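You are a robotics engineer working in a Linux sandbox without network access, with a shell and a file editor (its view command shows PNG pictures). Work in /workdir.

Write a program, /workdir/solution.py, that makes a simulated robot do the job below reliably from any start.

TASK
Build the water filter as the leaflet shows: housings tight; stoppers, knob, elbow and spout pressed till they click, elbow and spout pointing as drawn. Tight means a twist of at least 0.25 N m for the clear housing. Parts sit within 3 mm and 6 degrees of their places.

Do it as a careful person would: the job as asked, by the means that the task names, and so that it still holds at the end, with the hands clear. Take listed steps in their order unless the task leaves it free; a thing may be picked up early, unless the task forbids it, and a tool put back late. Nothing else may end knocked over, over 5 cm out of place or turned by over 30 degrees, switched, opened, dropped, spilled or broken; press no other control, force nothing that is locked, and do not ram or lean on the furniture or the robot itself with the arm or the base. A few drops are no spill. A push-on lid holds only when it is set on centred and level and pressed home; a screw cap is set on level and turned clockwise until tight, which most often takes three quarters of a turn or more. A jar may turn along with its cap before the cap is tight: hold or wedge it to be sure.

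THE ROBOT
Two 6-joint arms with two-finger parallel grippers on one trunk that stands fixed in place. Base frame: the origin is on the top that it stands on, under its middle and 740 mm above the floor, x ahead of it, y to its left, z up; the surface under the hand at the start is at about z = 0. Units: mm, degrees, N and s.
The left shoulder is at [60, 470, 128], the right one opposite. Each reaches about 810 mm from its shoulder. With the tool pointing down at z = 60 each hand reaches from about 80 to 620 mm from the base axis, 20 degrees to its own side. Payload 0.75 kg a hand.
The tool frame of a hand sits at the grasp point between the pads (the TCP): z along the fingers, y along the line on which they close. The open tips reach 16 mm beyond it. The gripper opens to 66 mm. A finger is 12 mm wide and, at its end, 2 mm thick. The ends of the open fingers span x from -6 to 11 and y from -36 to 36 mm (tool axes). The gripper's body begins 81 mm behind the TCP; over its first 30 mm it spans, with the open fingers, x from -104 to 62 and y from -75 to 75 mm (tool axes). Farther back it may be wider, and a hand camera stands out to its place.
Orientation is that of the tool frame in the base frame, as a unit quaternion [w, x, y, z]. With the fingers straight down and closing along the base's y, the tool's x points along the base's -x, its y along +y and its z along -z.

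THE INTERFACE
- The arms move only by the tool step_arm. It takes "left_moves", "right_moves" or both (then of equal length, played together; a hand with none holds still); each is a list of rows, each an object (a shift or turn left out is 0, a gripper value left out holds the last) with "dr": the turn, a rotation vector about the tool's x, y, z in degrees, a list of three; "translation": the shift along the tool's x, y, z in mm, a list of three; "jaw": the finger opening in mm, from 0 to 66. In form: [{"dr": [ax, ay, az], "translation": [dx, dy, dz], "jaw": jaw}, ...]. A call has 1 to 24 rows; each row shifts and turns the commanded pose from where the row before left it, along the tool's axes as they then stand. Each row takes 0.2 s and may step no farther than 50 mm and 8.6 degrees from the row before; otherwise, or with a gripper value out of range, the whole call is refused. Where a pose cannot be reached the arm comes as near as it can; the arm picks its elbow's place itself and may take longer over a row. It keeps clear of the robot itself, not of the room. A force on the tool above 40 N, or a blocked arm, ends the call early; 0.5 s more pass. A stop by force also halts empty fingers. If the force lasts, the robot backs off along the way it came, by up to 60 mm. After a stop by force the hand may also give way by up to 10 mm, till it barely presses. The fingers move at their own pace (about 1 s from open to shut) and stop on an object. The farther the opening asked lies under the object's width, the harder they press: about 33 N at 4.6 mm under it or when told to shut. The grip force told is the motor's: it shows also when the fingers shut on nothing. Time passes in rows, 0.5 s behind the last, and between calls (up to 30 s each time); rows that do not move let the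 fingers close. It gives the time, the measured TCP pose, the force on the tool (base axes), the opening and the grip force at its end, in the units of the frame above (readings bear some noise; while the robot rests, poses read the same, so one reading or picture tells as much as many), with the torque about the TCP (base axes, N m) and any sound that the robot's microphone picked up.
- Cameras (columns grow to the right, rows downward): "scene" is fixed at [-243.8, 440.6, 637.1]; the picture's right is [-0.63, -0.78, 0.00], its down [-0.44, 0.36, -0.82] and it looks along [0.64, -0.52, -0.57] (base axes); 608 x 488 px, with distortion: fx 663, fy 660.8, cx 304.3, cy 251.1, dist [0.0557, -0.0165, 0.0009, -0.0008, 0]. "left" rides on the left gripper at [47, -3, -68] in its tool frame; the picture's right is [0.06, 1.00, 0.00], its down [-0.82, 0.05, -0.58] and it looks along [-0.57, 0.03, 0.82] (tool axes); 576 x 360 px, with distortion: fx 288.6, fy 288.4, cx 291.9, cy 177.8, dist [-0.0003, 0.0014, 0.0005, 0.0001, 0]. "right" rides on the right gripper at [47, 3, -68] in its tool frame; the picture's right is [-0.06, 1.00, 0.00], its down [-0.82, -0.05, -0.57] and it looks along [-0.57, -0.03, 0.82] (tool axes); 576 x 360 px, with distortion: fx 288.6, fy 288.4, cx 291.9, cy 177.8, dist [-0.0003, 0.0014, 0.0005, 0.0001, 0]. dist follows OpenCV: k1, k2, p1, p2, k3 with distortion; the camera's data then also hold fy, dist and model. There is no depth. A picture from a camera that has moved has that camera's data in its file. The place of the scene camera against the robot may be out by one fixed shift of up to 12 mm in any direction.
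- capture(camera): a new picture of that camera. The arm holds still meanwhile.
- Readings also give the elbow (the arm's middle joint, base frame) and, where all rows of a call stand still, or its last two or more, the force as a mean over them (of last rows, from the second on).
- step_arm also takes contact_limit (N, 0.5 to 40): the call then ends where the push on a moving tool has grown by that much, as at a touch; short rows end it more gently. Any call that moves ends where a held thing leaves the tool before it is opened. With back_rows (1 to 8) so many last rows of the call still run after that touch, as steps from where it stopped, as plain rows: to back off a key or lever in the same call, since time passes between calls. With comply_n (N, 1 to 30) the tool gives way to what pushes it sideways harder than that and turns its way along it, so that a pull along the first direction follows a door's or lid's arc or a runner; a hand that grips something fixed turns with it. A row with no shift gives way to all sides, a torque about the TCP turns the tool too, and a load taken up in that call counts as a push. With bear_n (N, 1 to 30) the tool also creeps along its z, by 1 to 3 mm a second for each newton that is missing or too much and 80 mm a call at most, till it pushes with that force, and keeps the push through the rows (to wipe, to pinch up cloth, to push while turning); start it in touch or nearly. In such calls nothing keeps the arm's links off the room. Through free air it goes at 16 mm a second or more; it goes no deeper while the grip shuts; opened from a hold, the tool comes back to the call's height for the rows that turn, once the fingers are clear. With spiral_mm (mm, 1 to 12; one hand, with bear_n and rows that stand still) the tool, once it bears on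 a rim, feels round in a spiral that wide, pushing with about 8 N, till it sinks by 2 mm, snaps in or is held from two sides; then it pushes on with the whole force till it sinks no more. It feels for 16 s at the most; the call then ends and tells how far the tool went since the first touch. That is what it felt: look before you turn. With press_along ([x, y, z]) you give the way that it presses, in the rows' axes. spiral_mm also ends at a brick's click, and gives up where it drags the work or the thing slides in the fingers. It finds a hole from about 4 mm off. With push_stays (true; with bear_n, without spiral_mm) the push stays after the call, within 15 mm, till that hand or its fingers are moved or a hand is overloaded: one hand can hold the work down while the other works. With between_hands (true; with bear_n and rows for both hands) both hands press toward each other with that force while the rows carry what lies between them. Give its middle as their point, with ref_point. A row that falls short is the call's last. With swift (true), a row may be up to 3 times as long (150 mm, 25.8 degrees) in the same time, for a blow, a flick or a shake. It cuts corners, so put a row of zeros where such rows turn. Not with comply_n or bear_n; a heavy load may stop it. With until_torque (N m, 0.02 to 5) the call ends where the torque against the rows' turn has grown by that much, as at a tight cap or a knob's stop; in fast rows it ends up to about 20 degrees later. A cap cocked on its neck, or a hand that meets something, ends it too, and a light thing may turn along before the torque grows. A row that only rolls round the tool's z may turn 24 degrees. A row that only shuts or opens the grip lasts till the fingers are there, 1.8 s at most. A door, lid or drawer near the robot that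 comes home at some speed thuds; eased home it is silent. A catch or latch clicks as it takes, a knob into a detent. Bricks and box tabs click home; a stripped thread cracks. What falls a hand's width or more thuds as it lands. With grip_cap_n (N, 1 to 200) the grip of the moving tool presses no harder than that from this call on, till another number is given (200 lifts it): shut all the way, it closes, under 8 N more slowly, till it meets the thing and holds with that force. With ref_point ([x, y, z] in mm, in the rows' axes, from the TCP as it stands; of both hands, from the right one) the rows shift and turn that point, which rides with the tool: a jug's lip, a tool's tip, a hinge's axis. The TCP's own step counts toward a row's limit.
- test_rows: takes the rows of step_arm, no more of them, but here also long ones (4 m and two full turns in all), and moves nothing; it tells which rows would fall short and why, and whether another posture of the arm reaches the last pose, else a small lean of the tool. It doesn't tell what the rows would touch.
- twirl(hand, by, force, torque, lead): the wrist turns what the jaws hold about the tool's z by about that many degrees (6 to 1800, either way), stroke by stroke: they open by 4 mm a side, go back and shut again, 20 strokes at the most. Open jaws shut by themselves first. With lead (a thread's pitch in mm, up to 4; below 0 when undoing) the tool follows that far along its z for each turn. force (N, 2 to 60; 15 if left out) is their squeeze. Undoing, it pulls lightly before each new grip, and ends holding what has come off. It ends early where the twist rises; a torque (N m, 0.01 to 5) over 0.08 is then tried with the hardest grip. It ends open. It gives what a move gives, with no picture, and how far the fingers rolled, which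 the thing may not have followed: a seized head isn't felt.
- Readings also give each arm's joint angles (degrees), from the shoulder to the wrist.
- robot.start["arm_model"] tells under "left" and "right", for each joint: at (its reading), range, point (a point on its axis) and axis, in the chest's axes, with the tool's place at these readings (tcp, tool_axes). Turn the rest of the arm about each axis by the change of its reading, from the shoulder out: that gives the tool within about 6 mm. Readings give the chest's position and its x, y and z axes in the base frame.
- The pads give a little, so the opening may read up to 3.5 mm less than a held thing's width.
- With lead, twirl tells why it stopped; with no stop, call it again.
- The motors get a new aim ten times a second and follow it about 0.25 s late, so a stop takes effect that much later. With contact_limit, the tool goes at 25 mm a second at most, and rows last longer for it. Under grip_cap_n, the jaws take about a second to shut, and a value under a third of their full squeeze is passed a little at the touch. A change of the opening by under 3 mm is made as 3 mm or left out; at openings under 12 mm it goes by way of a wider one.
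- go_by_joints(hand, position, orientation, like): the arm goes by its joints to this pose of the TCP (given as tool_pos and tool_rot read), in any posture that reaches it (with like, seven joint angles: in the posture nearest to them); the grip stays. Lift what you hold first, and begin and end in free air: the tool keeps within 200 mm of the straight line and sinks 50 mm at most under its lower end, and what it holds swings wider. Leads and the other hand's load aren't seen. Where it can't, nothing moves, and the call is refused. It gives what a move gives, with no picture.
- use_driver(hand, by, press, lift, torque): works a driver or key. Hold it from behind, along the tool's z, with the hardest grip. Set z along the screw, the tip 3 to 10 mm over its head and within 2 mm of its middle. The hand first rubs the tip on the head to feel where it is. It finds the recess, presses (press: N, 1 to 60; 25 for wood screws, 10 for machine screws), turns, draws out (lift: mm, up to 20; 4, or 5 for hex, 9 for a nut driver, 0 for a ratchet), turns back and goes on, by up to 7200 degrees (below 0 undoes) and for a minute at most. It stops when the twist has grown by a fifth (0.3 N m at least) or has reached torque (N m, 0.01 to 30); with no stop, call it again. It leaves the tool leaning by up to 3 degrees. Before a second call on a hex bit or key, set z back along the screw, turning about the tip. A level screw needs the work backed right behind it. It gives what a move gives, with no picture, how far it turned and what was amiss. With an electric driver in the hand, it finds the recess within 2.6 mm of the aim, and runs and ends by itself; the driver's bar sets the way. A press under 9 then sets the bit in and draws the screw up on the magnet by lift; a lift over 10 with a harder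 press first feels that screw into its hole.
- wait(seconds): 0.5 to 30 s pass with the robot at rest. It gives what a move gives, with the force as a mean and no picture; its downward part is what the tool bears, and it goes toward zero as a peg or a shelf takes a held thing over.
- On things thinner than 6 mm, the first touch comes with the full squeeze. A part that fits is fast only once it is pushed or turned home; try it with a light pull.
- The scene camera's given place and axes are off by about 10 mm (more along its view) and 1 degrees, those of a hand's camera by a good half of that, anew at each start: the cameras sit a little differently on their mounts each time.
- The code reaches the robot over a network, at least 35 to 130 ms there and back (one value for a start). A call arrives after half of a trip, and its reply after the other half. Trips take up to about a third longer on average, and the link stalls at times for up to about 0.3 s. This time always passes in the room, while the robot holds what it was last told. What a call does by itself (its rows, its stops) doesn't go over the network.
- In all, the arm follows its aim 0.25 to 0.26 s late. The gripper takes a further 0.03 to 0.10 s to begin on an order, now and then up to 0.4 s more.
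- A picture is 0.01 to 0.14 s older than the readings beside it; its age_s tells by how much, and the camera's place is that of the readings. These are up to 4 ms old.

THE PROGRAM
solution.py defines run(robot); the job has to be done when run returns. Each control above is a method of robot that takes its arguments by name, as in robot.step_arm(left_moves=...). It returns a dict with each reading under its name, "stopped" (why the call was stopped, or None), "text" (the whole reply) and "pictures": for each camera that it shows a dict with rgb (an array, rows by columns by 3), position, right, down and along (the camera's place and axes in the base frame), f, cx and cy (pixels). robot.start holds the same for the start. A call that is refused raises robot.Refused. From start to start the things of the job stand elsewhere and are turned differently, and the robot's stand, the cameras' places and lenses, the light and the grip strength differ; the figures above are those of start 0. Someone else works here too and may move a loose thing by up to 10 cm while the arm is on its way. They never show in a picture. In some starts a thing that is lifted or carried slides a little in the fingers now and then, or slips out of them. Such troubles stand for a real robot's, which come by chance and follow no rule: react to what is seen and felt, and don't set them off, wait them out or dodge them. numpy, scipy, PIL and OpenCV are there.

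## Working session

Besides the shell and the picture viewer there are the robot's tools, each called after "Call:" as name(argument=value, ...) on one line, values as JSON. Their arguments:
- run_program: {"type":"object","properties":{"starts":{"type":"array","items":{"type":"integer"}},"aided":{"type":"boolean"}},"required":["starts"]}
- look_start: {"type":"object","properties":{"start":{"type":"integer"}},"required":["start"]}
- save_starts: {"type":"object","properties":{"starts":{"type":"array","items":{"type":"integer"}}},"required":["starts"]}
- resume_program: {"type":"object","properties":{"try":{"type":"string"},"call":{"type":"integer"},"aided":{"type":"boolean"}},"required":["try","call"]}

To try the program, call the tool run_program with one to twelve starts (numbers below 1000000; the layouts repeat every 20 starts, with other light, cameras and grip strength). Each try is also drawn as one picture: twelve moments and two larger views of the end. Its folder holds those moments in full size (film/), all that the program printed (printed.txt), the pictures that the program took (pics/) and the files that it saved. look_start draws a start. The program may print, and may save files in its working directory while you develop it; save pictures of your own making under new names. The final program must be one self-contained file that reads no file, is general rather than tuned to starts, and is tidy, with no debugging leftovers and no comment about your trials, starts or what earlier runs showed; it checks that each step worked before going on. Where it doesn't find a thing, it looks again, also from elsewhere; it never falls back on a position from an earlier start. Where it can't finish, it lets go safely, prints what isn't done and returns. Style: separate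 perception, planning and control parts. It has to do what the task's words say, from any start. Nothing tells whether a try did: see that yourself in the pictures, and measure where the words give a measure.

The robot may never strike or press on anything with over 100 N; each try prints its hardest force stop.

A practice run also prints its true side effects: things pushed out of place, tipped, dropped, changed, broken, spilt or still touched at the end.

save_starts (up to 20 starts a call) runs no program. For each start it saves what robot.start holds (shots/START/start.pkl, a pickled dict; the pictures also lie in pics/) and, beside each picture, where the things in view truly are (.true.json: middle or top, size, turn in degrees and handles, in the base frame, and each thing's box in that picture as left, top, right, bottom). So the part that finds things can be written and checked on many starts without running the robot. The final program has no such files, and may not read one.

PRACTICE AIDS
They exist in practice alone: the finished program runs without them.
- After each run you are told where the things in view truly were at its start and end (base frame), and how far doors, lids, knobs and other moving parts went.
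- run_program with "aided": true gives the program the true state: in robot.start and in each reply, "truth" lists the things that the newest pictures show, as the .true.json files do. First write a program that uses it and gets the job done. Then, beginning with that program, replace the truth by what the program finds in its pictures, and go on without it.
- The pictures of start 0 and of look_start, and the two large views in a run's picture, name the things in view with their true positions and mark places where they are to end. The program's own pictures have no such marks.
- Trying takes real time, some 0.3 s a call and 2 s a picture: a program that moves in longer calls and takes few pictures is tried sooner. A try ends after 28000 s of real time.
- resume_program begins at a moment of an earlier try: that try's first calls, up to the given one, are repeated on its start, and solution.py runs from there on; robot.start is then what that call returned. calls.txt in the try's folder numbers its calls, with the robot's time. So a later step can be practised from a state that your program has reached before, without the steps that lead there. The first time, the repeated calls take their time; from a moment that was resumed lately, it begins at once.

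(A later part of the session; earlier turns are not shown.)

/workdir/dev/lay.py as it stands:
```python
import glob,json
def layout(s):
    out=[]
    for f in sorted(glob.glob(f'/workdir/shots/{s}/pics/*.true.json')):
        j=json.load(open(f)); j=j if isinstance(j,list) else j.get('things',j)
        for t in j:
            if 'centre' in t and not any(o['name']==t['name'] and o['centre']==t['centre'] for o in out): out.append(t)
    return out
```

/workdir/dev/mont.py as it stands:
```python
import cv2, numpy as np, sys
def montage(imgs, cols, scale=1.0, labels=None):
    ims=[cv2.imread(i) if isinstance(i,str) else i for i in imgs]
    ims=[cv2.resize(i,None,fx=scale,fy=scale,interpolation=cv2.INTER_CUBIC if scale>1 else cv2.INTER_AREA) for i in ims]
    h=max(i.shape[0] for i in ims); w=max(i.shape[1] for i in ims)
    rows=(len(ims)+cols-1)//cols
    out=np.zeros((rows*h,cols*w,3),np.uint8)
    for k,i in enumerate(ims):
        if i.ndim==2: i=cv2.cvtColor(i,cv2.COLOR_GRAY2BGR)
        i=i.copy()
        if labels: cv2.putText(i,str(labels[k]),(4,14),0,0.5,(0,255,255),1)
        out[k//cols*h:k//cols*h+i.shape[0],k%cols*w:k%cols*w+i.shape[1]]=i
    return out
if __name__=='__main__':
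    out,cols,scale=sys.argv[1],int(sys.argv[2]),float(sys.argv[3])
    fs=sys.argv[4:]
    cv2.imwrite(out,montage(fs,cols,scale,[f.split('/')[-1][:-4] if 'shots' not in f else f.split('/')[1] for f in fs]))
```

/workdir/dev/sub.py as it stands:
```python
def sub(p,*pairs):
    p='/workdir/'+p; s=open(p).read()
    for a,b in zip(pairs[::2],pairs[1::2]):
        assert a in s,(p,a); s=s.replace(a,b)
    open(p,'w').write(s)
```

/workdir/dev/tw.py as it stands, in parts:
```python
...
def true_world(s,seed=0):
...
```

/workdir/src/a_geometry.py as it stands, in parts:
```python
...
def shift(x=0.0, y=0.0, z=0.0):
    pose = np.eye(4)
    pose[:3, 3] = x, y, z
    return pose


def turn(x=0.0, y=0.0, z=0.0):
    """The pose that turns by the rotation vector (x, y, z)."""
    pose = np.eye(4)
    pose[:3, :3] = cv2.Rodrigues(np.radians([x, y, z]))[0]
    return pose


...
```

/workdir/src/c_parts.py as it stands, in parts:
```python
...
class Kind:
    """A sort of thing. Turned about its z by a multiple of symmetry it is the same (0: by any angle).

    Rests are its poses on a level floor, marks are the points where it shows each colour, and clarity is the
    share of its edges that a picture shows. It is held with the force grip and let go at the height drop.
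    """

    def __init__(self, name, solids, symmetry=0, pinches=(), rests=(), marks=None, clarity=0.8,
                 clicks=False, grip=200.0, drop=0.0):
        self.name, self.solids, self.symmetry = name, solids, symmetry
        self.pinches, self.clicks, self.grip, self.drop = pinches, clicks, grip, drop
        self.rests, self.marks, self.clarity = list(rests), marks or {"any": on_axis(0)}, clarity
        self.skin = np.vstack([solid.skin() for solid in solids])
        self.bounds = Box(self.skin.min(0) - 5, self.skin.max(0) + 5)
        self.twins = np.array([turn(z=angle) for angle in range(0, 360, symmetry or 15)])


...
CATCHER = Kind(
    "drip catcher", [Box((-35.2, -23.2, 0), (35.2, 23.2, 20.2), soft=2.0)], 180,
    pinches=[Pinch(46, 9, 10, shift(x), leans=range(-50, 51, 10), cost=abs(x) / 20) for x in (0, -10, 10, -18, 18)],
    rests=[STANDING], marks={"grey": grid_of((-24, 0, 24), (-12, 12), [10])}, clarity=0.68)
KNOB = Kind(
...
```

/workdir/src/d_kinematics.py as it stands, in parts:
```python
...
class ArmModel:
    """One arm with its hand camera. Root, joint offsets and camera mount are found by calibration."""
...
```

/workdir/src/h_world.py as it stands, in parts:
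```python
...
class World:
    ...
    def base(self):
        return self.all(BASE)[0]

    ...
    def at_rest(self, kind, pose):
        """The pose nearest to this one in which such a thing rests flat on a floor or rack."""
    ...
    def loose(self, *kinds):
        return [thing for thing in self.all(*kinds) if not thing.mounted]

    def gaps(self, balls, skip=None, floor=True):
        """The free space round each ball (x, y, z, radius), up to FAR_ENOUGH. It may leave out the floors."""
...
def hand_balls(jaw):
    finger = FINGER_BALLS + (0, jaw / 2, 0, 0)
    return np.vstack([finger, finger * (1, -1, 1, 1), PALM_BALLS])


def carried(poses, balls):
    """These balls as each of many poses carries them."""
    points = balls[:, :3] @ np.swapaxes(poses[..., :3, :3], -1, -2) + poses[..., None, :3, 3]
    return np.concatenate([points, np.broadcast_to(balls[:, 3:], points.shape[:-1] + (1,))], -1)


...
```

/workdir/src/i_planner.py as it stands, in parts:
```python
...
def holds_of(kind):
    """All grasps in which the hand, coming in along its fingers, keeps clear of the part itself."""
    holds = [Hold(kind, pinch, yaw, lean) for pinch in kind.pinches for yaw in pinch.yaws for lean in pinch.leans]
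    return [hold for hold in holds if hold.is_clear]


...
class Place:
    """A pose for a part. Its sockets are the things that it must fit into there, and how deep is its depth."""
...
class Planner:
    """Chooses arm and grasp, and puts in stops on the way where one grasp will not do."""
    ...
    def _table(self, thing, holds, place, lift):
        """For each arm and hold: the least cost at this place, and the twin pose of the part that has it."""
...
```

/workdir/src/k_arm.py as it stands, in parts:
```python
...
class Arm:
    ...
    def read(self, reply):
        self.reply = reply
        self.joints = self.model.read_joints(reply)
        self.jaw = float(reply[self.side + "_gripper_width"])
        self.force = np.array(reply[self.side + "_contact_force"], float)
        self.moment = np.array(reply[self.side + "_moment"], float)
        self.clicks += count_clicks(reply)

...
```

```bash
cd /workdir && cat src/n_handler.py src/o_job.py dev/rec.py dev/stub.py
```

```text
# =============================================================================
# Control, part three: taking, setting, pressing and screwing.
# =============================================================================

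PRESS_FORCES = (8, 13, 18, 23, 27, 31)
PECKS = [(0, 0), (0, 0), (2.5, 0), (-2.5, 0), (0, 2.5), (0, -2.5)]
SCREW_GRIP = 22.0
TIGHT = 0.45


class Handler:
    """Does the planned moves. It looks and feels at each stage, and raises a Failure where one has not worked."""

    def __init__(self, rig, planner):
        self.rig, self.world, self.planner = rig, rig.world, planner

    def take(self, move):
        """Grips the part and lifts it free."""
        arm = self._grip(move)
        pose = arm.tool @ arm.in_hand
        way = pose[:3, 2] if pose[2, 2] > 0.98 else UP
        arm.glide(shift(*(move.source.depth + HOVER) * way) @ arm.model.tool(arm.goal), 8.0)
        return arm

    def _grip(self, move):
        thing, pinch, arm = move.thing, move.hold.pinch, self._stand_off(move)
        fit = track(Fitter([arm.look()], thing.kind.solids, self.world.blockers(thing)), thing.kind, move.start)
        if fit.count > 25 and quality(thing.kind, fit) < LIKELY:
            raise Lost(thing)
        thing.pose = nearest_twin(thing.kind, fit.pose, move.start)
        if apart(thing.kind, thing.pose, move.start) > 4:
            thing.sure = False
            raise Failure(f"the {thing.kind.name} has moved")
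        self._reach(arm, thing.pose @ move.hold.tool)
        arm.set_jaw(0, thing.kind.grip)
        if abs(arm.jaw - pinch.width) > 4:
            self._release(arm, move.hold)
            raise Lost(thing)
        in_hand = inverse(arm.tool) @ thing.pose
        in_hand[1, 3] = inverse(move.hold.tool)[1, 3]
        arm.held, arm.hold = thing, copy.copy(move.hold)
        arm.hold.tool = inverse(in_hand)
        return arm

    def _stand_off(self, move):
        arm = self.rig.use(move.side)
        self.rig.approach(arm, move.start @ move.hold.tool @ shift(z=-move.hold.retreat), move.hold.pinch.opening)
        return arm

    @staticmethod
    def _reach(arm, tool):
        """Lines the hand up and goes in along the fingers."""
        arm.settle(tool @ shift(z=min((inverse(tool) @ arm.tool)[2, 3] + 6, 0)), sideways=1.2, upward=3.0)
        arm.glide(tool @ shift(z=-5), 8.0)
        arm.settle(tool, sideways=1.0, tries=4)

    @staticmethod
    def _release(arm, hold):
        arm.held = None
        arm.set_jaw(hold.pinch.opening)
        arm.glide(arm.tool @ shift(z=-hold.retreat), 10.0)

    def put(self, arm, move, press=False):
        """Sets the held part in its place and lets go. It tells whether the part clicked."""
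        thing, hover = move.thing, shift(z=move.place.depth + HOVER)
        self.rig.travel(arm, arm.joints_for(hover @ move.end @ arm.hold.tool))
        clicks = arm.clicks
        for peck in PECKS:
            target = self._aim(arm, move)
            if self._lower(arm, shift(*peck) @ target, move.place) or arm.clicks > clicks:
                break
            arm.glide(hover @ shift(z=-self._height(arm, target)) @ arm.tool, 8.0, learn=0.0)
        else:
            raise Failure(f"the {thing.kind.name} does not go in")
        if press and arm.hold.pinch.presses:
            self._press(arm, target @ arm.hold.tool, arm.in_hand[:3, 3], clicks)
        if not thing.kind.drop:
            arm.bear(arm.tool, np.zeros(3))
        thing.pose = target
        self._release(arm, arm.hold)
        self._look_back(arm, thing)
        return arm.clicks > clicks

    def _look_back(self, arm, thing):
        fit = track(Fitter([arm.look()], thing.kind.solids, self.world.blockers(thing)), thing.kind, thing.pose)
        thing.sure = quality(thing.kind, fit) > FOUND and apart(thing.kind, fit.pose, thing.pose) < 2.5
        if thing.sure:
            thing.pose = fit.pose

    def _aim(self, arm, move):
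        """Looks at the held part and its socket, and gives the pose that the part is to reach."""
        view = self._regard(arm)
        target = self._find_seat(view, move.place.sockets, move.end, move.thing)
        tools = (shift(z=move.thing.kind.drop + 2) @ target @ arm.hold.tool)[None]
        joints = arm.joints_for(np.vstack([tools, tools @ shift(z=-arm.hold.retreat)]))
        if arm_gaps(self.world, arm.model, joints, hand_balls(arm.jaw), move.thing, False).min() < -3:
            raise NoWay(f"the {move.thing.kind.name} has shifted too far in the fingers")
        return target

    @staticmethod
    def _regard(arm):
        view = arm.look()
        fit = track_in_hand(view)
        if quality(arm.held.kind, fit) > LIKELY:
            arm.hold.tool = inverse(nearest_twin(arm.held.kind, fit.pose, view.tool @ arm.in_hand)) @ view.tool
        return view

    def _find_seat(self, view, sockets, seat, held=None):
        """The pose of a seat as this view shows it. It keeps track of the base, which can slide."""
        change = np.eye(4)
        for socket in sockets:
            guess, solids = change @ socket.pose, socket.kind.solids
            if socket.kind in TRAYS:
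                solids = [solid for solid in solids if solid not in TRAY_SOLIDS]
            fit = track_socket(Fitter([view], solids, self.world.blockers(socket, held)), guess, seat)
            if quality(socket.kind, fit) > FOUND:
                change = fit.pose @ inverse(socket.pose)
            elif socket.kind is BASE and fit.count > 80 and quality(BASE, fit) < LIKELY:
                raise Lost(socket)
            if socket.kind is BASE:
                slid = self.world.at_rest(BASE, change @ socket.pose) @ inverse(socket.pose)
                self.world.move(socket, slid @ socket.pose)
                seat[:], change = slid @ seat, change @ inverse(slid)
        return change @ seat

    @staticmethod
    def _height(arm, target):
        return (arm.tool @ arm.in_hand)[2, 3] - target[2, 3]

    def _lower(self, arm, target, place):
        """Lowers the held part in short steps, and tells whether it has come down to its place."""
        kind, tool, foot = arm.held.kind, target @ arm.hold.tool, arm.in_hand[:3, 3]
        height = max(place.depth, kind.drop) + 6
        if self._height(arm, target) < height:
            arm.glide(shift(z=height + 4 - self._height(arm, target)) @ arm.tool, 8.0)
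        arm.settle(shift(z=height) @ tool, foot, upward=2.5)
        while height > kind.drop and self._height(arm, target) < height + 5:
            height = max(kind.drop, height - (15 if 24 < height < place.depth - 16 else 4))
            arm.glide(shift(z=height) @ tool, 8.0, learn=0.3 * (height > min(place.depth - 2, 20)))
        if kind.drop:
            return self._height(arm, target) < kind.drop + 5
        arm.bear(shift(z=self._height(arm, target)) @ tool, -4.0 * UP, foot)
        if abs(self._height(arm, target) - kind.clicks) > 3:
            self._regard(arm)
        return abs(self._height(arm, target) - kind.clicks) < (3 if place.sockets else 6)

    @staticmethod
    def _press(arm, tool, point, clicks):
        """Pushes straight down at a point of the tool, harder and harder, until there is a click."""
        start = apply(arm.tool, point)
        for force in PRESS_FORCES:
            sunk = start[2] - apply(arm.tool, point)[2]
            if arm.clicks > clicks or sunk > 9 or arm.force[2] > 33:
                break
            arm.bear(shift(*(start - sunk * UP - apply(tool, point))) @ tool, -force * UP, point)

    def poke(self, thing):
        """Presses a seated part home with the shut fingertips. It tells whether the part clicked."""
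        move = self.planner.best_stance(thing, pokes_of(thing.kind), [Place(thing.pose)])
        arm, tool, tips = self._stand_off(move), move.end @ move.hold.tool, (PAD_MIDDLE, 0, FINGER_TIP)
        clicks = arm.clicks
        for height in (12, 5):
            arm.settle(shift(z=height) @ tool, tips)
        arm.glide(shift(z=-2) @ tool, 3.0, learn=0.0)
        self._press(arm, tool, tips, clicks)
        arm.bear(arm.tool, np.zeros(3))
        arm.glide(tool @ shift(z=-move.hold.retreat), 10.0)
        return arm.clicks > clicks

    def swivel(self, thing, seat):
        """Turns a part in its socket until it points as the seat does."""
        arm = self._grip(self.planner.best_stance(thing, holds_of(thing.kind), [Place(thing.pose)]))
        self._regard(arm)
        pose = arm.tool @ arm.in_hand
        thing.pose = pose @ turn(z=wrap(heading(seat[:3, 0]) - heading(pose[:3, 0])))
        try:
            arm.glide(thing.pose @ arm.hold.tool, 3.0, learn=0.0)
        finally:
            self._release(arm, arm.hold)
        self._look_back(arm, thing)

    def screw(self, thing, seat, angle):
        """Turns a housing clockwise by up to this angle, or back. It gives the angle where it got tight, if it did."""
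        side, hold, first, stroke = self.planner.screw_stroke(thing)
        sense, arm = np.sign(angle), self.rig.use(side)
        first -= stroke * (sense < 0)
        self.rig.approach(arm, shift(*thing.pose[:3, 3]) @ turn(z=first) @ hold.tool @ shift(z=-hold.retreat),
                          hold.pinch.opening)
        axis = shift(*self._find_seat(arm.look(), seat.sockets, seat.pose.copy())[:2, 3], thing.pose[2, 3])

        def tool_at(turned, yaw):
            sunk = min(sense * turned * THREAD_PITCH / 360, THREAD_LENGTH)
            return shift(z=-sunk) @ axis @ turn(z=first - sense * yaw) @ hold.tool

        turned, tight = 0.0, False
        self._reach(arm, tool_at(0.0, 0.0))
        while True:
            arm.set_jaw(0, SCREW_GRIP)
            if abs(arm.jaw - hold.pinch.width) > 4:
                self._release(arm, hold)
                raise Lost(thing)
            yaw, tight = self._stroke(arm, lambda yaw: shift(z=-sense) @ tool_at(turned + yaw, yaw), stroke, sense)
            turned += yaw
            if tight or turned >= abs(angle):
                break
            arm.set_jaw(hold.pinch.opening + 3)
            arm.follow(arm.joints_for(np.array([tool_at(turned, back) for back in np.linspace(yaw, 0, 16)[1:]])))
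            arm.settle(tool_at(turned, 0.0), sideways=0.8, upward=3.0)
        thing.pose = shift(*(tool_at(turned, 0.0) @ inverse(hold.tool))[:3, 3])
        self._release(arm, hold)
        return turned if tight else None

    @staticmethod
    def _stroke(arm, tool_at, stroke, sense):
        """One stroke of the gripping hand: how far it got, and whether the twist has shown the part to be tight."""
        yaw = 0.0
        while yaw < stroke - 1:
            yaws = np.linspace(yaw, min(yaw + 84, stroke), 13)
            try:
                arm.follow(arm.joints_for(np.array([tool_at(step) for step in yaws[1:]])), 12.0, learn=0.0,
                           **({"until_torque": 0.8 * TIGHT} if sense > 0 else {}))
                yaw, stiff = yaws[-1], arm.moment[2] > TIGHT / 2
            except Stopped:
                yaw, stiff = yaw - sense * turn_of(arm.tool @ inverse(tool_at(yaw)))[2], True
            if stiff:
                twists = []
                for yaw in yaw + np.array([2.0, 4.0, 6.0]):
                    arm.glide(tool_at(yaw), 3.0, learn=0.0)
                    twists.append(arm.moment[2])
                if np.median(twists) > TIGHT:
                    arm.bear(arm.tool, np.zeros(3))
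                    return yaw, True
        return yaw, False


# =============================================================================
# The job: the leaflet's steps in their order, each checked before the next.
# =============================================================================

SETBACKS = 6
MOST_MOVES = 14
FULL_THREAD = 360 * THREAD_LENGTH / THREAD_PITCH


class Job:
    def __init__(self, robot):
        self.rig = Rig(robot)
        self.world = self.rig.world
        self.planner = Planner(self.world, self.rig.models)
        self.handler, self.scout = Handler(self.rig, self.planner), Scout(self.rig)
        self.open_steps = [list(step) for step in STEPS]

    def build(self):
        for step in self.open_steps:
            passes = 2 * len(step)
            while step:
                try:
                    self._mount(*step[0])
                    del step[0]
                except Failure as failure:
                    passes -= 1
                    if not passes:
                        raise GiveUp(str(failure)) from failure
                    step.append(step.pop(0))

    def _seat(self, kind, on_base):
        pose = self.world.base.pose @ on_base
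        under = [thing for thing in self.world.all(*CARTRIDGES)
                 if kind is STOPPER and length((thing.pose - pose)[:2, 3]) < 10]
        return Place(pose, [self.world.base] + under)

    def _mount(self, kind, on_base):
        """Brings a part of this kind to its seat and makes it fast, getting over setbacks on the way."""
        setbacks = 0
        for _ in range(MOST_MOVES):
            try:
                if self._advance(kind, on_base):
                    return
            except Failure as failure:
                self._recover(failure)
                setbacks += 3 if isinstance(failure, NoWay) else 1
                if setbacks >= SETBACKS:
                    raise
        raise Failure(f"the {kind.name} does not get to its seat")

    def _advance(self, kind, on_base):
        """Makes one move, and tells whether the seat is filled after it."""
        for thing in self.world.loose(kind):
            if not thing.sure and not self.scout.examine(thing):
                raise Lost(thing)
        seat = self._seat(kind, on_base)
        move = self.planner.next_move(self.world.loose(kind), seat)
        thing, final = move.thing, move.place is seat
        clicked = self.handler.put(self.handler.take(move), move, press=final and kind.clicks)
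        if final and (clicked or self._sits(thing, on_base)):
            thing.mounted = True
            try:
                self._make_fast(thing, on_base, clicked)
            except Failure:
                thing.mounted = thing.sure = False
                raise
            if kind.clicks and kind.symmetry:
                self._point(thing, on_base)
        return thing.mounted

    def _sits(self, thing, on_base):
        """Whether the part is in its seat. In doubt it takes a closer look."""
        def is_close():
            miss = to_vector(inverse(seat) @ nearest_twin(thing.kind, thing.pose, seat))
            return length(miss[:2]) < 2.6 and abs(miss[2] - thing.kind.clicks) < 2.6 and length(miss[3:5]) < 5

        seat = self.world.base.pose @ on_base
        if not (thing.sure and is_close()) and not self.scout.examine(thing, [seat]):
            raise Lost(thing)
        return is_close()

    def _make_fast(self, thing, on_base, clicked):
        if thing.kind is HOUSING:
            self._tighten(thing, on_base)
        elif thing.kind.clicks and not clicked:
            if thing.kind is SPOUT or not (self.handler.poke(thing) or self.handler.poke(thing)):
                raise Failure(f"the {thing.kind.name} does not click")

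    def _tighten(self, thing, on_base):
        """Screws a housing down. One that binds too soon or never is unscrewed, to be set on anew."""
        turned = self.handler.screw(thing, self._seat(HOUSING, on_base), 1.6 * FULL_THREAD)
        if turned is not None:
            thing.sure = turned > 0.85 * FULL_THREAD
            if self._sits(thing, shift(z=-THREAD_LENGTH) @ on_base):
                return
        self.handler.screw(thing, self._seat(HOUSING, on_base), -(turned or FULL_THREAD) - 90)
        raise Failure("the housing does not run down its thread")

    def _point(self, thing, on_base):
        """Checks which way a clicked part points, and turns it if need be."""
        for _ in range(4):
            seat = self.world.base.pose @ on_base
            with contextlib.suppress(Failure):
                if thing.sure or self.scout.examine(thing, [seat]):
                    if abs(wrap(heading(thing.pose[:3, 0]) - heading(seat[:3, 0]))) < 3.5:
                        return
                    self.handler.swivel(thing, seat)
        raise GiveUp(f"the {thing.kind.name} does not point as drawn")

    def _recover(self, failure):
        """Finds what is lost and empties the hands."""
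        for _ in range(4):
            try:
                if isinstance(failure, Lost):
                    failure.thing.sure = False
                    self.scout.search(failure.thing)
                return self._empty_hands()
            except Failure as another:
                failure = another
        raise GiveUp(str(failure))

    def _empty_hands(self):
        for arm in self.rig.arms.values():
            if arm.held:
                self.handler.put(self.rig.use(arm.side), self.planner.set_aside(arm.held, arm.hold, arm.side))

    def stand_clear(self):
        with contextlib.suppress(Failure):
            self._empty_hands()
        for arm in self.rig.arms.values():
            with contextlib.suppress(Failure):
                self.rig.park(arm)


def run(robot):
    job = Job(robot)
    try:
        Survey(job.rig).run()
        job.build()
    except (GiveUp, Failure, robot.Refused) as reason:
        left = ", ".join(kind.name for step in job.open_steps for kind, _ in step)
        print(f"Stopped: {reason}. Not mounted: {left}.")
    job.stand_clear()


# ---- dev recorder ----
import pickle as _pickle, time as _time, traceback as _tb, sys as _sys, json as _json
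np.set_printoptions(precision=1, suppress=True, linewidth=220)
_LOG = open('log.txt', 'w'); _VIEWS = open('views.pkl', 'wb'); _N = dict(calls=0, views=0, t=0, truth=None)
def log(*a):
    print(f"[{_N['calls']}]", *[round(float(x), 2) if isinstance(x, (float, np.floating)) else x for x in a], file=_LOG); _LOG.flush()
class Rec:
    def __init__(s, robot): s._r = robot; s.start = robot.start; s.Refused = robot.Refused; s.truth = robot.start.get('truth')
    def __getattr__(s, name):
        def call(**kw):
            r = getattr(s._r, name)(**kw); _N['calls'] += 1; s.truth = _N['truth'] = r.get('truth'); _N['t'] = r.get('time', _N['t'])
            if name == 'capture':
                s.pic = list(r['pictures'].values())[0]
                if 'heard' in r.get('text', ''): log('CAPTURE', r['text'][:300])
            else:
                extra = [l for l in r['text'].split('\n') if l and not l.startswith(('left_', 'right_', 'chest', 'time', 'left joints allow', 'right joints allow', 'truth'))]
                if extra or r['stopped']: log('<<', ' | '.join(extra)[:170])
            return r
        return call
def _wrap(owner, name, after=None, before=None):
    f = owner[name] if isinstance(owner, dict) else getattr(owner, name)
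    def g(*a, **k):
        if before: before(*a, **k)
        r = f(*a, **k)
        if after: after(r, *a, **k)
        return r
    if isinstance(owner, dict): owner[name] = g
    else: setattr(owner, name, staticmethod(g) if isinstance(owner.__dict__[name], staticmethod) else g)
def _looked(v, self):
    v.number = _N['views']; _N['views'] += 1; pic = dict(self.robot.pic); pic['rgb'] = cv2.imencode('.png', np.asarray(pic['rgb']))[1]; W = _N['job'].world
    _pickle.dump(dict(n=v.number, call=_N['calls'], tag=_sys._getframe(2).f_code.co_name, side=self.side, pic=pic, joints=v.joints, jaw=v.jaw, errors=self.model.errors.copy(), mount0=self.model.nominal_mount, truth=self.robot.truth,
                      load=self.held and (self.held.kind.name, self.in_hand), world=[(t.kind.name, t.pose.copy()) for t in W.things if t is not self.held and t.kind.rests]), _VIEWS); _VIEWS.flush()
_wrap(Arm, 'look', _looked)
_TN = {'white cartridge': 'sediment', 'black cartridge': 'carbon', 'orange cartridge': 'ceramic'}
def tstr(t):
    c = sorted([u for u in _N['truth'] or [] if _TN.get(t.kind.name, t.kind.name) in u['name']], key=lambda u: length(u['centre'] - t.middle))
    return f"TRUE {np.array(c[0]['centre'])} y{c[0]['yaw']} t{c[0]['tilt']}" if c else ''
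def pstr(t): return f"{t.kind.name} {t.middle} y{wrap(heading(t.pose[:3, 0]) + 180):.0f} t{angle_between(t.pose[:3, 2], UP):.0f}"
def _fit(tag, kind, f, pose): log(' ', tag, f"v{_N['views'] - 1} q{quality(kind, f):.2f} n{f.count}", f.pose[:3, 3] - pose[:3, 3], turn_of(f.pose @ inverse(pose)))
_G = globals()
_wrap(_G, 'track', lambda f, fitter, kind, pose, reach=1: reach == 1 and _fit('track', kind, f, pose))
_wrap(_G, 'track_socket', lambda f, fitter, pose, seat: log('  socket', f'{f.score:.2f} n{f.count}', (f.pose @ inverse(pose) @ seat - seat)[:3, 3], turn_of(f.pose @ inverse(pose))))
_wrap(_G, 'track_in_hand', lambda f, v: _fit('inhand', v.load[0].kind, f, v.tool @ v.load[1]))
_wrap(Finder, 'find', lambda r, s, c, rad, *a, **k: log('  find', f"v{_N['views'] - 1} r{rad}", s.kind.name, [f"{s.merit(f):.2f} {pstr(Thing(s.kind, f.pose))[len(s.kind.name):]}" for f in r]))
_wrap(Handler, 'take', None, lambda s, m: log('MOVE', pstr(m.thing), m.side, f'w{m.hold.pinch.width} lean{m.hold.lean} cost{m.cost:.1f} ->', m.end[:3, 3], f'd{m.source.depth},{m.place.depth}', f"{_N['t']:.0f}s"))
_wrap(Handler, '_grip', lambda arm, s, m: log('  grip jaw', arm.jaw, arm.reply[arm.side + '_gripper_force'], 'off', to_vector(inverse(m.hold.tool) @ arm.hold.tool)[:3], tstr(m.thing)))
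_wrap(Handler, '_lower', lambda r, s, arm, T, p: log('  lower', 'ok' if r else 'BLOCKED', (arm.tool @ arm.in_hand - T)[:3, 3], 'f', arm.force))
_wrap(Arm, 'bear', lambda r, arm, pose, F, point=(0, 0, 0): F[2] < -5 and log('  bear', -F[2], apply(arm.tool, point), 'f', arm.force))
_wrap(Handler, '_look_back', lambda r, s, arm, t: log('  put', pstr(t), 'sure' if t.sure else 'UNSURE', tstr(t)))
_wrap(Handler, '_stroke', lambda r, arm, *a: log('  stroke', arm.side, round(r[0]), r[1], 'Mz', arm.moment[2], 'f', arm.force, 'lean', round(angle_between(arm.tool[:3, 2], -UP))))
_wrap(Handler, 'screw', lambda r, *a: log('SCREWED', r))
_wrap(Handler, 'poke', lambda r, *a: log('POKE', r))
_wrap(Handler, 'swivel', lambda r, *a: log('SWIVEL'))
_wrap(Scout, 'examine', lambda r, s, t, *a: log('EXAMINE', r, pstr(t), tstr(t)))
_wrap(Job, '_recover', None, lambda s, e: log('FAILURE', repr(e), [f.name for f in _tb.extract_tb(e.__traceback__) if f.name != 'g'][2:]))
def _snapshot(job, *a):
    arms = [dict({k: getattr(a, k) for k in ('command', 'goal', 'sag', 'leaning', 'joints', 'jaw')}, E=a.model.errors, M=a.model.nominal_mount) for a in job.rig.arms.values()]
    _pickle.dump((_N['calls'], [(t.kind.name, t.pose, t.mounted, t.sure) for t in job.world.things], arms, [[(k.name, p) for k, p in s] for s in job.open_steps]), _SNAPS); _SNAPS.flush()
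_SNAPS = open('snaps.pkl', 'wb'); _wrap(Job, '_advance', None, _snapshot)
_wrap(Job, '__init__', lambda r, s, robot: _N.update(job=s))
def restore(robot, folder, call):
    f = open(f'/workdir/runs/{folder}/snaps.pkl', 'rb'); K = {k.name: k for k in list(_G.values()) if isinstance(k, Kind)}
    while (d := _pickle.load(f))[0] < call: pass
    assert d[0] == call, d[0]
    robot.start = _pickle.load(open('/workdir/shots/0/start.pkl', 'rb')); job = Job(robot); W = job.world; W.things = []; _N['calls'] = call
    for n, p, m, s in d[1]: t = W.add(K[n], p); t.mounted, t.sure = m, s
    W.parked_arm = W.all(PARKED_ARM)[0]
    for a, s in zip(job.rig.arms.values(), d[2]): a.model.nominal_mount = s.pop('M'); a.model.set_errors(s.pop('E')); a.__dict__.update(s)
    job.open_steps = [[(K[n], p) for n, p in s] for s in d[3]]; return job
_run = run
def run(robot):
    robot = Rec(robot); t = _time.process_time()
    try:
        if not RESUME: return _run(robot)
        job = restore(robot, *RESUME); EXPERIMENT(job); job.stand_clear()
    except Exception: log(_tb.format_exc()); print('dev: exception')
    finally: log('END', f"{_N['t']:.0f}s cpu {_time.process_time() - t:.0f}s views {_N['views']}")
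RESUME = None; EXPERIMENT = Job.build
import glob as _glob, os as _os
_os.environ['OPENBLAS_NUM_THREADS'] = '1'
for _f in sorted(_glob.glob('/workdir/src/*.py')) + ['/workdir/dev/rec.py', '/workdir/dev/exp.py']:
    exec(compile(open(_f).read(), _f, 'exec'))
```

```bash
cd /workdir && cat dev/env.py dev/plan0.py dev/rp.sh dev/show.py; python -c "import pyflakes" 
```

```text
import glob, pickle, sys, json, time, os
os.environ['OPENBLAS_NUM_THREADS']='1'
sys.path.insert(0,'/workdir/dev')
for _f in sorted(glob.glob('/workdir/src/*.py')): exec(compile(open(_f).read(),_f,'exec'))
from mont import montage
np.set_printoptions(precision=2, suppress=True, linewidth=200)
def draw(v,items,scale=1.5,step=4,in_hand=False,mask=False):
    im=np.clip(v.image[:,:,::-1],0,255).astype(np.uint8).copy()
    if mask: im[v.free==0,0]=160
    im=cv2.resize(im,None,fx=scale,fy=scale,interpolation=cv2.INTER_CUBIC)
    for it in items:
        for c in Fitter([v],it[0],in_hand=in_hand).contours(it[1],step):
            for u in c.pixels: cv2.circle(im,tuple(np.round(((u+.5)*scale-.5)*16).astype(int).tolist()),11,it[2] if len(it)>2 else (0,0,255),-1,cv2.LINE_AA,4)
    return im
def save(ims,cols,scale=1.0,labels=None,name='a'): cv2.imwrite(f'/workdir/view/{name}.jpg',montage(ims,cols,scale,labels),[1,92])
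def load_views(run):
    out=[]; f=open(f'/workdir/runs/{run}/views.pkl','rb')
    while True:
        try: out.append(pickle.load(f))
        except Exception: return out
_ST=pickle.load(open('/workdir/shots/0/start.pkl','rb'))
def mkview(d,errors=None,load=None):
    m=ArmModel(d['side'],_ST); m.nominal_mount=d['mount0']; m.set_errors(d['errors'] if errors is None else errors)
    pic=dict(d['pic']); pic['rgb']=cv2.imdecode(pic['rgb'],1)
    v=View(pic,m,d['joints'],d['jaw'],load); v.truth=d['truth']; v.number=d['n']; return v
def crop(v,items,centre,size,out=400,step=3,in_hand=False,flip=True):
    c=v.pixels(np.array([centre],float))[0]; d=apply(inverse(v.pose),centre)[2]; half=size/2*v.focal[0]/d; s=out/(2*half)
    sg=-1 if flip else 1
    M=np.array([[sg*s,0,out/2-sg*s*c[0]],[0,sg*s,out/2-sg*s*c[1]]])
    im=cv2.warpAffine(np.clip(v.image[:,:,::-1],0,255).astype(np.uint8),M,(out,out),flags=cv2.INTER_CUBIC)
    for it in items:
        for k in Fitter([v],it[0],in_hand=in_hand).contours(it[1],step):
            for u in k.pixels@M[:,:2].T+M[:,2]: cv2.circle(im,tuple(np.round(u*16).astype(int).tolist()),14,it[2] if len(it)>2 else (0,0,255),-1,cv2.LINE_AA,4)
    return im
def strength(v,solids,T,px=1.5,blockers=()):
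    cs=Fitter([v],solids,blockers).contours(T,px)
    if not cs: return np.zeros(0)
    c=cs[0]; return length(sample(v.slope_x,c.pixels)*c.normals[:,:1]+sample(v.slope_y,c.pixels)*c.normals[:,1:])
def tune(par,build,vts,keys,span=1.5,N=9):
    for k in keys:
        ds=np.linspace(-span,span,N); sc=[]
        for d in ds:
            S=build({**par,k:par[k]+d}); sc.append(np.mean(np.sqrt(np.concatenate([strength(v,S,T) for v,T in vts]))))
        i=int(np.clip(np.argmax(sc),1,N-2)); l,m,r=sc[i-1:i+2]
        par[k]=round(float(par[k]+ds[i]+np.clip(0.5*(l-r)/min(l-2*m+r,-1e-9),-1,1)*(ds[1]-ds[0])),2)
    return par
KINDS={k.name:k for k in list(globals().values()) if isinstance(k,Kind)}
def replayed(run):
    E,TH=pickle.load(open(f'/workdir/runs/{run}/replay.pkl','rb')); W=World()
    for n,p in TH:
        if KINDS[n].rests: W.add(KINDS[n],p)
    W.mark_explored(); return W,[mkview(d,E[d['side']=='right']) for d in load_views(run)]
exec(open('/workdir/dev/env.py').read()); exec(open('/workdir/dev/tw.py').read())
M=[ArmModel(s,_ST) for s in('left','right')]
only=[a for a in sys.argv[1:] if not a.isdigit()]
for s in [int(a) for a in sys.argv[1:] if a.isdigit()]:
  out=[]; t0=time.time()
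  for seed in ((0,1) if only else (0,)):
    W=true_world(s,seed); P=Planner(W,M)
    for kind,seat in STEPS:
        S=Place(W.base.pose@seat,W.base); txt=kind.name[:3]+':'; ts=[t for t in W.all(kind) if not t.mounted]
        if not ts: continue
        if only and kind.name[:3] not in only: ts[0].pose=S.pose@shift(z=-9*(kind is HOUSING)); ts[0].mounted=True; continue
        if only: txt+=f'[{W.gaps(as_balls(apply(ts[0].pose,kind.skin)),ts[0],False).min():.0f}]'
        for n in range(5):
            try: m=P.next_move(ts,S)
            except Failure: txt+='FAIL'; break
            m.thing.pose=m.end; txt+=f"{m.side[0].upper()}{'abcdefghijk'[kind.pinches.index(m.hold.pinch)]}{m.hold.lean}"+(f"({m.cost:.0f})" if m.cost>8.5 else '')
            if m.place is S: m.thing.mounted=True; break
            txt+='>rack>' if m.place.socket else '>'
        if kind is HOUSING:
            try: r=P.screw_stroke(m.thing); txt+=f"/{r[0][0]}{r[1].lean},{r[3]:.0f}"
            except Failure: txt+='/FAIL'
        out.append(txt)
  print(s,' '.join(out),f'{time.time()-t0:.0f}s',flush=True)
cd /workdir; (python3 dev/replay.py 100 102 103 105 > /tmp/o1 2>&1 &  python3 dev/replay.py 109 110 117 118 > /tmp/o2 2>&1; wait); cat /tmp/o1 /tmp/o2 | sed 's/ [0-4]s |/ |/g; s/base .*ring \[[^]]*\]//'
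exec(open('/workdir/dev/env.py').read())
D=load_views(sys.argv[1]); ns=[int(a) for a in sys.argv[4:]] or range(len(D)); ims=[]
for n in ns:
    d=D[n]; v=mkview(d); ims.append(draw(v,[(KINDS[d['load'][0]].solids,v.tool@d['load'][1])] if d['load'] else [],float(sys.argv[3]),5,True))
save(ims,int(sys.argv[2]),1,[f"{n} {D[n]['tag']}" for n in ns])Traceback (most recent call last):
  File "<string>", line 1, in <module>
    import pyflakes
ModuleNotFoundError: No module named 'pyflakes'
```

```bash
cd /workdir && python3 - <<'E'
exec(open('/workdir/dev/sub.py').read())
sub('dev/plan0.py',"for kind,seat in STEPS:","for kind,seat in [e for st in STEPS for e in st]:","Place(W.base.pose@seat,W.base)","Place(W.base.pose@seat,[W.base])","m.place.socket else","m.place.sockets else")
E
(python3 dev/plan0.py 0 1 2 3 4 5 6 7 8 9 > /tmp/o1 2>&1 & python3 dev/plan0.py 10 11 12 13 14 15 16 17 18 19 > /tmp/o2 2>&1; wait); cat /tmp/o1 /tmp/o2 | sed -E 's/(rin|whi|bla|ora|sto|dri|kno):[LR][a-z]-?[0-9]+ //g'
```

```text
Still running in the background as job /tmp/bash_jobs.1000/4293bb26691a (pid 4668).
```

```bash
cat /tmp/o1 /tmp/o2 | sed -E 's/(rin|whi|bla|ora|sto|dri|kno):[LR][a-z]-?[0-9]+ //g'
```

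```text
0 rin:Rb-20(9) rin:Lb-30(10) whi:Ra-40(9) bla:La40(9) sto:Ra-40(11) sto:La-40(10) hou:Ra0/r0,330 hou:Ra0/r0,340 hou:Ra10/r0,340 dri:FAIL elb:Rb-80(27)>Rb50(19)>rack>Rb-10 spo:Ra-20 123s
1 rin:Rb-10(9) rin:Lb-20(9) sto:Ra-30(9) sto:La-30(9) hou:Ra0/r0,330 hou:Ra0/r0,340 hou:Ra0/r0,330 dri:FAIL elb:Rh0(32)>Rb60(19)>rack>Ra-20 spo:Ra0 115s
2 rin:Lb-20(9) rin:Lb-30(10) ora:La-40(9) sto:La-30(9) sto:La-50(11) hou:Ra0/r0,340 hou:Ra-10/r0,330 hou:Ra30/r20,110 dri:FAIL elb:Rb-80(27)>Rb-40(18)>rack>Ra-20 spo:Ra-10 126s
3 rin:Lb-30(9) sto:La-30(9) hou:Ra-20/r20,140 hou:Ra20/r0,330 hou:Ra10/r0,330 dri:FAIL kno:Ra0(13)>La-10 elb:Rh20(45)>Rb50(36)>rack>Rb60(24)>Lb-50(11) spo:Ra20 109s
10 rin:Lb-40(10) whi:La40(9) sto:La-40(10) sto:La-20(9) hou:Ra10/r0,330 hou:Ra10/r0,330 hou:Ra10/l0,340 dri:FAIL kno:Ra-20(14)>La-20 elb:Rh0(41)>Rb-40(33)>rack>Rc0(23) spo:Ra30(9) 134s
11 hou:Ra10/l0,330 hou:Ra20/l0,330 hou:Ra-40(9)/l0,330 dri:FAIL elb:Rb-90(26)>Rb-40(18)>rack>Ra-20 spo:Ra-20 120s
12 rin:Lb-30(9) sto:Ra-20(9) sto:La-20(9) hou:Ra10/r0,340 hou:Ra0/r0,340 hou:Ra0/r0,330 dri:FAIL elb:Rb-50(24)>rack>Rc35(13) spo:Ra0 102s
13 rin:Rb-30(10) rin:Lb-40(11) rin:Lb-30(10) whi:Ra60(12) bla:La50(10) sto:Ra-30(10) sto:La-50(12) sto:La-40(10) hou:Ra10/r0,330 hou:Ra0/r0,330 hou:Ra0/r0,330 dri:FAIL elb:Rf20(32)>Rb-50(23)>rack>Rc-5(12) spo:Ra0 109s
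14 rin:Rb-30(9) rin:Lb-20(9) bla:La50(10) sto:Ra-20(9) sto:Ra-30(10) sto:La-30(9) hou:Ra0/r0,330 hou:Ra0/r0,330 hou:Ra0/r0,330 dri:FAIL elb:Rb-50(19)>rack>Ra20 spo:Ra0 110s
```

```bash
kill -- -$(cat /tmp/bash_jobs.1000/4293bb26691a/pid); cd /workdir && cat > /tmp/t.py <<'E'
exec(open('/workdir/dev/env.py').read()); exec(open('/workdir/dev/tw.py').read())
for k in set(PARTS):
    hs=holds_of(k); print(k.name,len(hs),sum(len(p.yaws)*len(p.leans) for p in k.pinches),sorted({h.retreat for h in hs}))
M=[ArmModel(s,_ST) for s in('left','right')]
W=true_world(0,0); P=Planner(W,M); print(W.all(CATCHER))
E
python3 /tmp/t.py | sed 's/np.float64//g'; cat dev/tw.py
```

```text
ring 14 14 [30.0]
housing 19 19 [(45.0), (50.0), (55.0)]
stopper 19 19 [30.0]
black cartridge 19 19 [(35.0), (40.0), (45.0), (50.0)]
knob 19 19 [30.0]
drip catcher 55 55 [30.0, (35.0)]
white cartridge 19 19 [(35.0), (40.0), (45.0), (50.0)]
orange cartridge 19 19 [(35.0), (40.0), (45.0), (50.0)]
elbow 206 206 [30.0, (35.0), (40.0)]
spout 205 375 [30.0, (35.0), (40.0), (45.0), (55.0), (60.0), (65.0), (75.0), (85.0), (95.0)]
[<__main__.Thing object at 0x7f801f0937f0>]
# worlds from truth
from lay import layout
NAMES={'filter base':'BASE','seal ring':'RING','sediment cartridge':'SEDIMENT','carbon cartridge':'CARBON','ceramic cartridge':'CERAMIC','green stopper':'STOPPER','clear housing':'HOUSING','drip catcher':'CATCHER','valve knob':'KNOB','inlet elbow':'ELBOW','spout':'SPOUT'}
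def true_world(s,seed=0):
    rnd=np.random.default_rng(seed+s*100); W=World(); L=layout(s)
    for t in L:
        k=globals()[NAMES[t['name']]]; c=np.array(t['centre'])
        if k is SPOUT: continue
        R=turn(z=t['yaw'])
        if k is ELBOW and t['tilt']>45: R=turn(z=t['yaw']+180)@turn(x=[-90,90][seed%2]); c[2]=13
        elif t['tilt']>20: R=turn(z=rnd.uniform(0,360))@turn(y=t['tilt'])
        P=shift(*(c-Thing(k,R).middle))@R
        if t['tilt']<20 and k is not ELBOW: P[2,3]=10.8 if k is RING else max(t['foot_top_z'][0],0)
        if k is BASE: P=shift(*c[:2])@R
        W.add(k,P)
    c=sorted([t.pose[:3,3] for t in W.all(*CARTRIDGES)],key=lambda p:p[1]); yaw=heading(c[-1]-c[0])-90
    W.add(LEFT_TRAY,shift(*c[0][:2])@turn(z=yaw)@shift(-95,84))
    c=sorted([t.pose[:3,3] for t in W.all(HOUSING)],key=lambda p:p[1]); yaw=heading(c[-1]-c[0])-90
    T=W.add(RIGHT_TRAY,shift(*c[-1][:2])@turn(z=yaw)@shift(-98,-84))
    W.add(SPOUT,T.pose@shift(12,-91,7.7)@turn(z=90)@turn(y=3.6)); W.mark_explored(); return W
```

```bash
cd /workdir && cat > /tmp/t.py <<'E'
exec(open('/workdir/dev/env.py').read()); exec(open('/workdir/dev/tw.py').read())
M=[ArmModel(s,_ST) for s in('left','right')]
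W=true_world(0,0); P=Planner(W,M)
for kind,seat in [e for st in STEPS[:4] for e in st]:
    t=W.loose(kind)[0]; t.pose=W.base.pose@seat@shift(z=-9*(kind is HOUSING)); t.mounted=True
t=W.all(CATCHER)[0]; S=Place(W.base.pose@STEPS[4][0][1],[W.base]); hs=holds_of(CATCHER)
for pl in (Place(t.pose),S):
    c,tw=P._table(t,hs,pl,0); print(pl.depth,(c<1e5).sum(), np.sort(c)[:4])
for h in hs:
    g=[W.gaps(carried((S.pose@w@h.tool)[None],hand_balls(58)),t,False).min() for w in CATCHER.twins]
    if max(g)>-3: print(h.pinch.frame[0,3],h.lean,np.array(g))
print(t.pose)
E
python3 /tmp/t.py; grep -n -i "catcher" dev/x2.py dev/exp0*.py | head; ls runs
```

```text
0.0 17 [1.98 2.02 2.27 2.29]
8.0 0 [1000000. 1000000. 1000000. 1000000.]
0.0 -10 [ -1.11 -21.09]
-10.0 10 [-21.2   -2.36]
10.0 0 [ -0.2  -20.47]
-18.0 -20 [ -0.66 -20.74]
18.0 -40 [-21.2   -2.13]
[[  -0.36    0.93    0.    354.  ]
 [  -0.93   -0.36    0.   -493.  ]
 [   0.      0.      1.      4.  ]
 [   0.      0.      0.      1.  ]]
002_start1
003_start0
004_start0
005_start11
006_start11
007_start11
007_start6
008_start11
009_start11
010_start11
011_start11
012_start11
013_start11
014_start11
015_start11
016_start11
017_start11
018_start11
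019_start11
020_start11
021_start11
022_start11
023_start11
024_start11
025_start11
026_start100
026_start102
026_start103
026_start105
026_start109
026_start110
026_start117
026_start118
```

```bash
cd /workdir && python3 - <<'E'
exec(open('/workdir/dev/sub.py').read())
sub('src/c_parts.py',"""    share of its edges that a picture shows. It is held with the force grip and let go at the height drop.
""","""    share of its edges that a picture shows. It is held with the force grip and let go at the height drop,
    or in the pose slant to its seat where the hand needs that to keep clear of the housings.
""","clicks=False, grip=200.0, drop=0.0):","clicks=False, grip=200.0, drop=0.0, slant=np.eye(4)):",
"self.pinches, self.clicks, self.grip, self.drop = pinches, clicks, grip, drop","self.pinches, self.clicks, self.grip, self.drop, self.slant = pinches, clicks, grip, drop, slant",
"cost=abs(x) / 20) for x in (0, -10, 10, -18, 18)]","cost=abs(x) / 20) for x in (0, -10, 8, -20, 15)]",
"[10])}, clarity=0.68)","[10])}, clarity=0.68,\n    slant=shift(z=3) @ turn(x=8))")
sub('src/o_job.py',"return Place(pose, [self.world.base] + under)","return Place(pose @ kind.slant, [self.world.base] + under)")
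sub('src/n_handler.py',"        thing.pose = target\n","        thing.pose = self.world.at_rest(CATCHER, target) if thing.kind is CATCHER else target\n")
sub('dev/plan0.py',"Place(W.base.pose@seat,","Place(W.base.pose@seat@kind.slant,")
E
(timeout 500 python3 dev/plan0.py dri 0 1 2 3 4 5 6 7 8 9 > /tmp/o1 2>&1 & timeout 500 python3 dev/plan0.py dri 10 11 12 13 14 15 16 17 18 19 > /tmp/o2 2>&1; wait); cat /tmp/o1 /tmp/o2 | cut -d' ' -f1,2,4 | tr '\n' ';'
```

```text
0 dri:[30]Rc-40(18)>Ra-10(9) 36s;1 dri:[12]Ra-10(9) 1s;2 dri:[7]Ra-10(9) 1s;3 dri:[22]Ra-10(15)>La-10 28s;4 dri:[30]Ra-10(10) 1s;5 dri:[10]Ra-10(9) 1s;6 dri:[24]Ra-10(9) 1s;7 dri:[15]Ra-10(9) 1s;8 dri:[26]Ra-10(9) 1s;9 dri:[13]Ra-10(9) 1s;10 dri:[-1]Ra-10(16)>La-10 33s;11 dri:[29]Ra-10(9) 1s;12 dri:[24]Ra-10(9) 1s;13 dri:[19]Ra-10(9) 1s;14 dri:[23]Ra-10(9) 1s;15 dri:[29]Ra-10(9) 1s;16 dri:[29]Ra-10(9) 1s;17 dri:[30]Ra-10(9) 1s;18 dri:[12]Rc0(10) 1s;19 dri:[13]Ra-10(9) 1s;
```

Call:
run_program(starts=[1], aided=true)

```text
start 1: the program ran to its end; ended at 264 s after 106 calls; force stops 0; side effects: none; picture: runs/027_start1/film.png
truly, at the start (base frame, mm): filter base middle [269.0, -112.0, 33.0], turned 153.0 degrees; seal ring middle [259.0, 275.0, 14.0], turned -90.0 degrees; sediment cartridge middle [435.0, 106.0, 49.0], turned -90.0 degrees; seal ring middle [258.0, 191.0, 14.0], turned -90.0 degrees; carbon cartridge middle [436.0, 274.0, 49.0], turned -90.0 degrees; seal ring middle [258.0, 107.0, 14.0], turned -90.0 degrees; ceramic cartridge middle [435.0, 190.0, 49.0], turned -90.0 degrees; drip catcher middle [258.0, -471.0, 14.0], turned -170.0 degrees; green stopper middle [356.0, 275.0, 13.0], turned -90.0 degrees; clear housing middle [443.0, -363.0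, 72.0], turned -90.0 degrees; green stopper middle [375.0, 224.0, 13.0], turned 143.0 degrees; clear housing middle [443.0, -447.0, 72.0], turned -90.0 degrees; green stopper middle [341.0, 146.0, 13.0], turned 38.0 degrees; clear housing middle [442.0, -531.0, 72.0], turned -90.0 degrees; inlet elbow middle [379.0, -332.0, 14.0], turned -55.0 degrees; valve knob middle [294.0, -376.0, 13.0], turned -105.0 degrees
truly, at the end (base frame, mm): filter base middle [269.0, -112.0, 33.0], turned 153.0 degrees; seal ring middle [259.0, 275.0, 14.0], turned -90.0 degrees; sediment cartridge middle [435.0, 106.0, 49.0], turned -90.0 degrees; seal ring middle [254.0, -141.0, 35.0], turned 78.0 degrees; carbon cartridge middle [436.0, 274.0, 49.0], turned -90.0 degrees; seal ring middle [338.0, -185.0, 35.0], turned 123.0 degrees; ceramic cartridge middle [435.0, 190.0, 49.0], turned -90.0 degrees; drip catcher middle [258.0, -471.0, 14.0], turned -170.0 degrees; green stopper middle [356.0, 275.0, 13.0], turned -90.0 degrees; clear housing middle [443.0, -363.0, 72.0], turned -90.0 degrees; green stopper middle [375.0, 224.0, 13.0], turned 143.0 degrees; clear housing middle [443.0, -447.0, 72.0], turned -90.0 degrees; green stopper middle [341.0, 146.0, 13.0], turned 38.0 degrees; clear housing middle [442.0, -531.0, 72.0], turned -90.0 degrees; inlet elbow middle [379.0, -332.0, 14.0], turned -55.0 degrees; valve knob middle [294.0, -376.0, 13.0], turned -105.0 degrees
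Stopped: no grasp brings the ring to its seat. Not mounted: ring, white cartridge, black cartridge, orange cartridge, stopper, stopper, stopper, housing, housing, housing, drip catcher, knob, elbow, spout.
```

```bash
cd /workdir && cat runs/027_start1/log.txt | cut -c1-200
```

```text
[3]   find v0 r220 base ['1.03  [ 253.  -113.3   36.9] y-27 t3']
[17]   find v6 r220 left tray ['0.89  [339.8 189.   -7.5] y179 t1']
[25]   find v9 r210 white cartridge ['1.09  [436.9 107.7  52.4] y180 t1']
[25]   find v9 r210 black cartridge ['1.10  [437.9 276.   51.5] y180 t1']
[25]   find v9 r210 orange cartridge ['1.04  [436.8 191.1  48.7] y180 t0']
[25]   find v9 r210 ring ['0.96  [259.9 277.   13.3] y-180 t0', '0.93  [258.6 192.7  13.3] y-180 t0', '0.92  [257.6 108.6  13.3] y-180 t0']
[25]   find v9 r210 stopper ['1.02  [341.1 146.9  13. ] y-180 t0', '1.01  [375.2 224.6  12.9] y-180 t0', '1.01  [356.9 276.1  13. ] y180 t0']
[28]   find v10 r220 base ['0.98  [ 257.8 -126.7   30.2] y-30 t4']
[42]   find v16 r220 right tray ['0.90  [ 354.6 -444.9   -0.5] y-179 t3']
[49]   find v19 r210 housing ['0.95  [ 449.3 -446.7   72.1] y180 t0', '0.92  [ 449.5 -362.5   72. ] y180 t0', '0.82  [ 449.8 -531.2   72. ] y-180 t0']
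[49]   find v19 r210 drip catcher ['0.95  [ 264.9 -470.8   11.2] y-171 t2']
[49]   find v19 r210 knob ['0.95  [ 301.8 -376.3   12.8] y180 t0']
[49]   find v19 r210 spout ['0.99  [ 364.  -491.    77.7] y-90 t3']
[49]   find v19 r210 elbow ['0.80  [ 386.7 -330.2   13.7] y-55 t85']
[49] MOVE ring [261.2 107.8  13.2] y-180 t0 right w52 lean-20 cost8.5 -> [ 343.  -185.    32.1] d0.0,36.0 124s
[52]   track v20 q0.93 n350 [-1.  -1.   1.1] [0.1 0.  0. ]
[60]   grip jaw 50.8 14.4 off [-0.  -0.   1.2] TRUE [258. 107.  14.] y-91.0 t0
[64]   inhand v21 q0.86 n424 [-0.1 -0.3  0.5] [-0.3  0.2  0. ]
[64]   socket 0.76 n850 [0.1 0.7 1.5] [-0.2 -0.  -0. ]
[74]   lower ok [-0.2  0.2  7.3] f [2.  1.1 3.5]
[77]   track v22 q1.13 n125 [-0.  -0.1 -0.9] [ 0.   0.1 -0. ]
[77]   put ring [ 343.  -184.4   35.1] y-116 t0 sure TRUE [ 338. -185.   35.] y123.0 t0
[77] MOVE ring [261.  191.7  13.2] y-180 t0 right w52 lean-30 cost10.1 -> [ 258. -142.   32.] d0.0,36.0 190s
[80]   track v23 q1.04 n350 [-0.8 -0.5  1.3] [ 0.2 -0.1  0. ]
[86]   grip jaw 51.1 15.3 off [-0.6 -0.   0.4] TRUE [258. 191.  14.] y-90.0 t0
[91]   inhand v24 q0.91 n416 [-0.   0.   0.4] [-0.  0. -0.]
[91]   socket 0.83 n646 [-0.2 -0.3  1.5] [-0.1  0.1 -0. ]
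[101]   lower ok [0.8 0.8 6.6] f [0.6 1.7 3.3]
[104]   track v25 q0.85 n199 [ 0.9  0.7 -1.4] [ 0.2  0.  -0. ]
[104]   put ring [ 258.6 -141.7   34.7] y-101 t0 sure TRUE [ 254. -141.   35.] y78.0 t0
[104] FAILURE NoWay('no grasp brings the ring to its seat') ['next_move', '_make_room']
[104] FAILURE NoWay('no grasp brings the ring to its seat') ['next_move', '_make_room']
[104] FAILURE NoWay('no grasp brings the ring to its seat') ['next_move', '_make_room']
[104] FAILURE NoWay('no grasp brings the ring to its seat') ['next_move', '_make_room']
[104] FAILURE NoWay('no grasp brings the ring to its seat') ['next_move', '_make_room']
[104] FAILURE NoWay('no grasp brings the ring to its seat') ['next_move', '_make_room']
[104] FAILURE NoWay('no grasp brings the ring to its seat') ['next_move', '_make_room']
[104] FAILURE NoWay('no grasp brings the ring to its seat') ['next_move', '_make_room']
[104] FAILURE NoWay('no grasp brings the ring to its seat') ['next_move', '_make_room']
[104] FAILURE NoWay('no grasp brings the ring to its seat') ['next_move', '_make_room']
[104] FAILURE NoWay('no grasp brings the ring to its seat') ['next_move', '_make_room']
[104] FAILURE NoWay('no grasp brings the ring to its seat') ['next_move', '_make_room']
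[106] END 264s cpu 885s views 26
```

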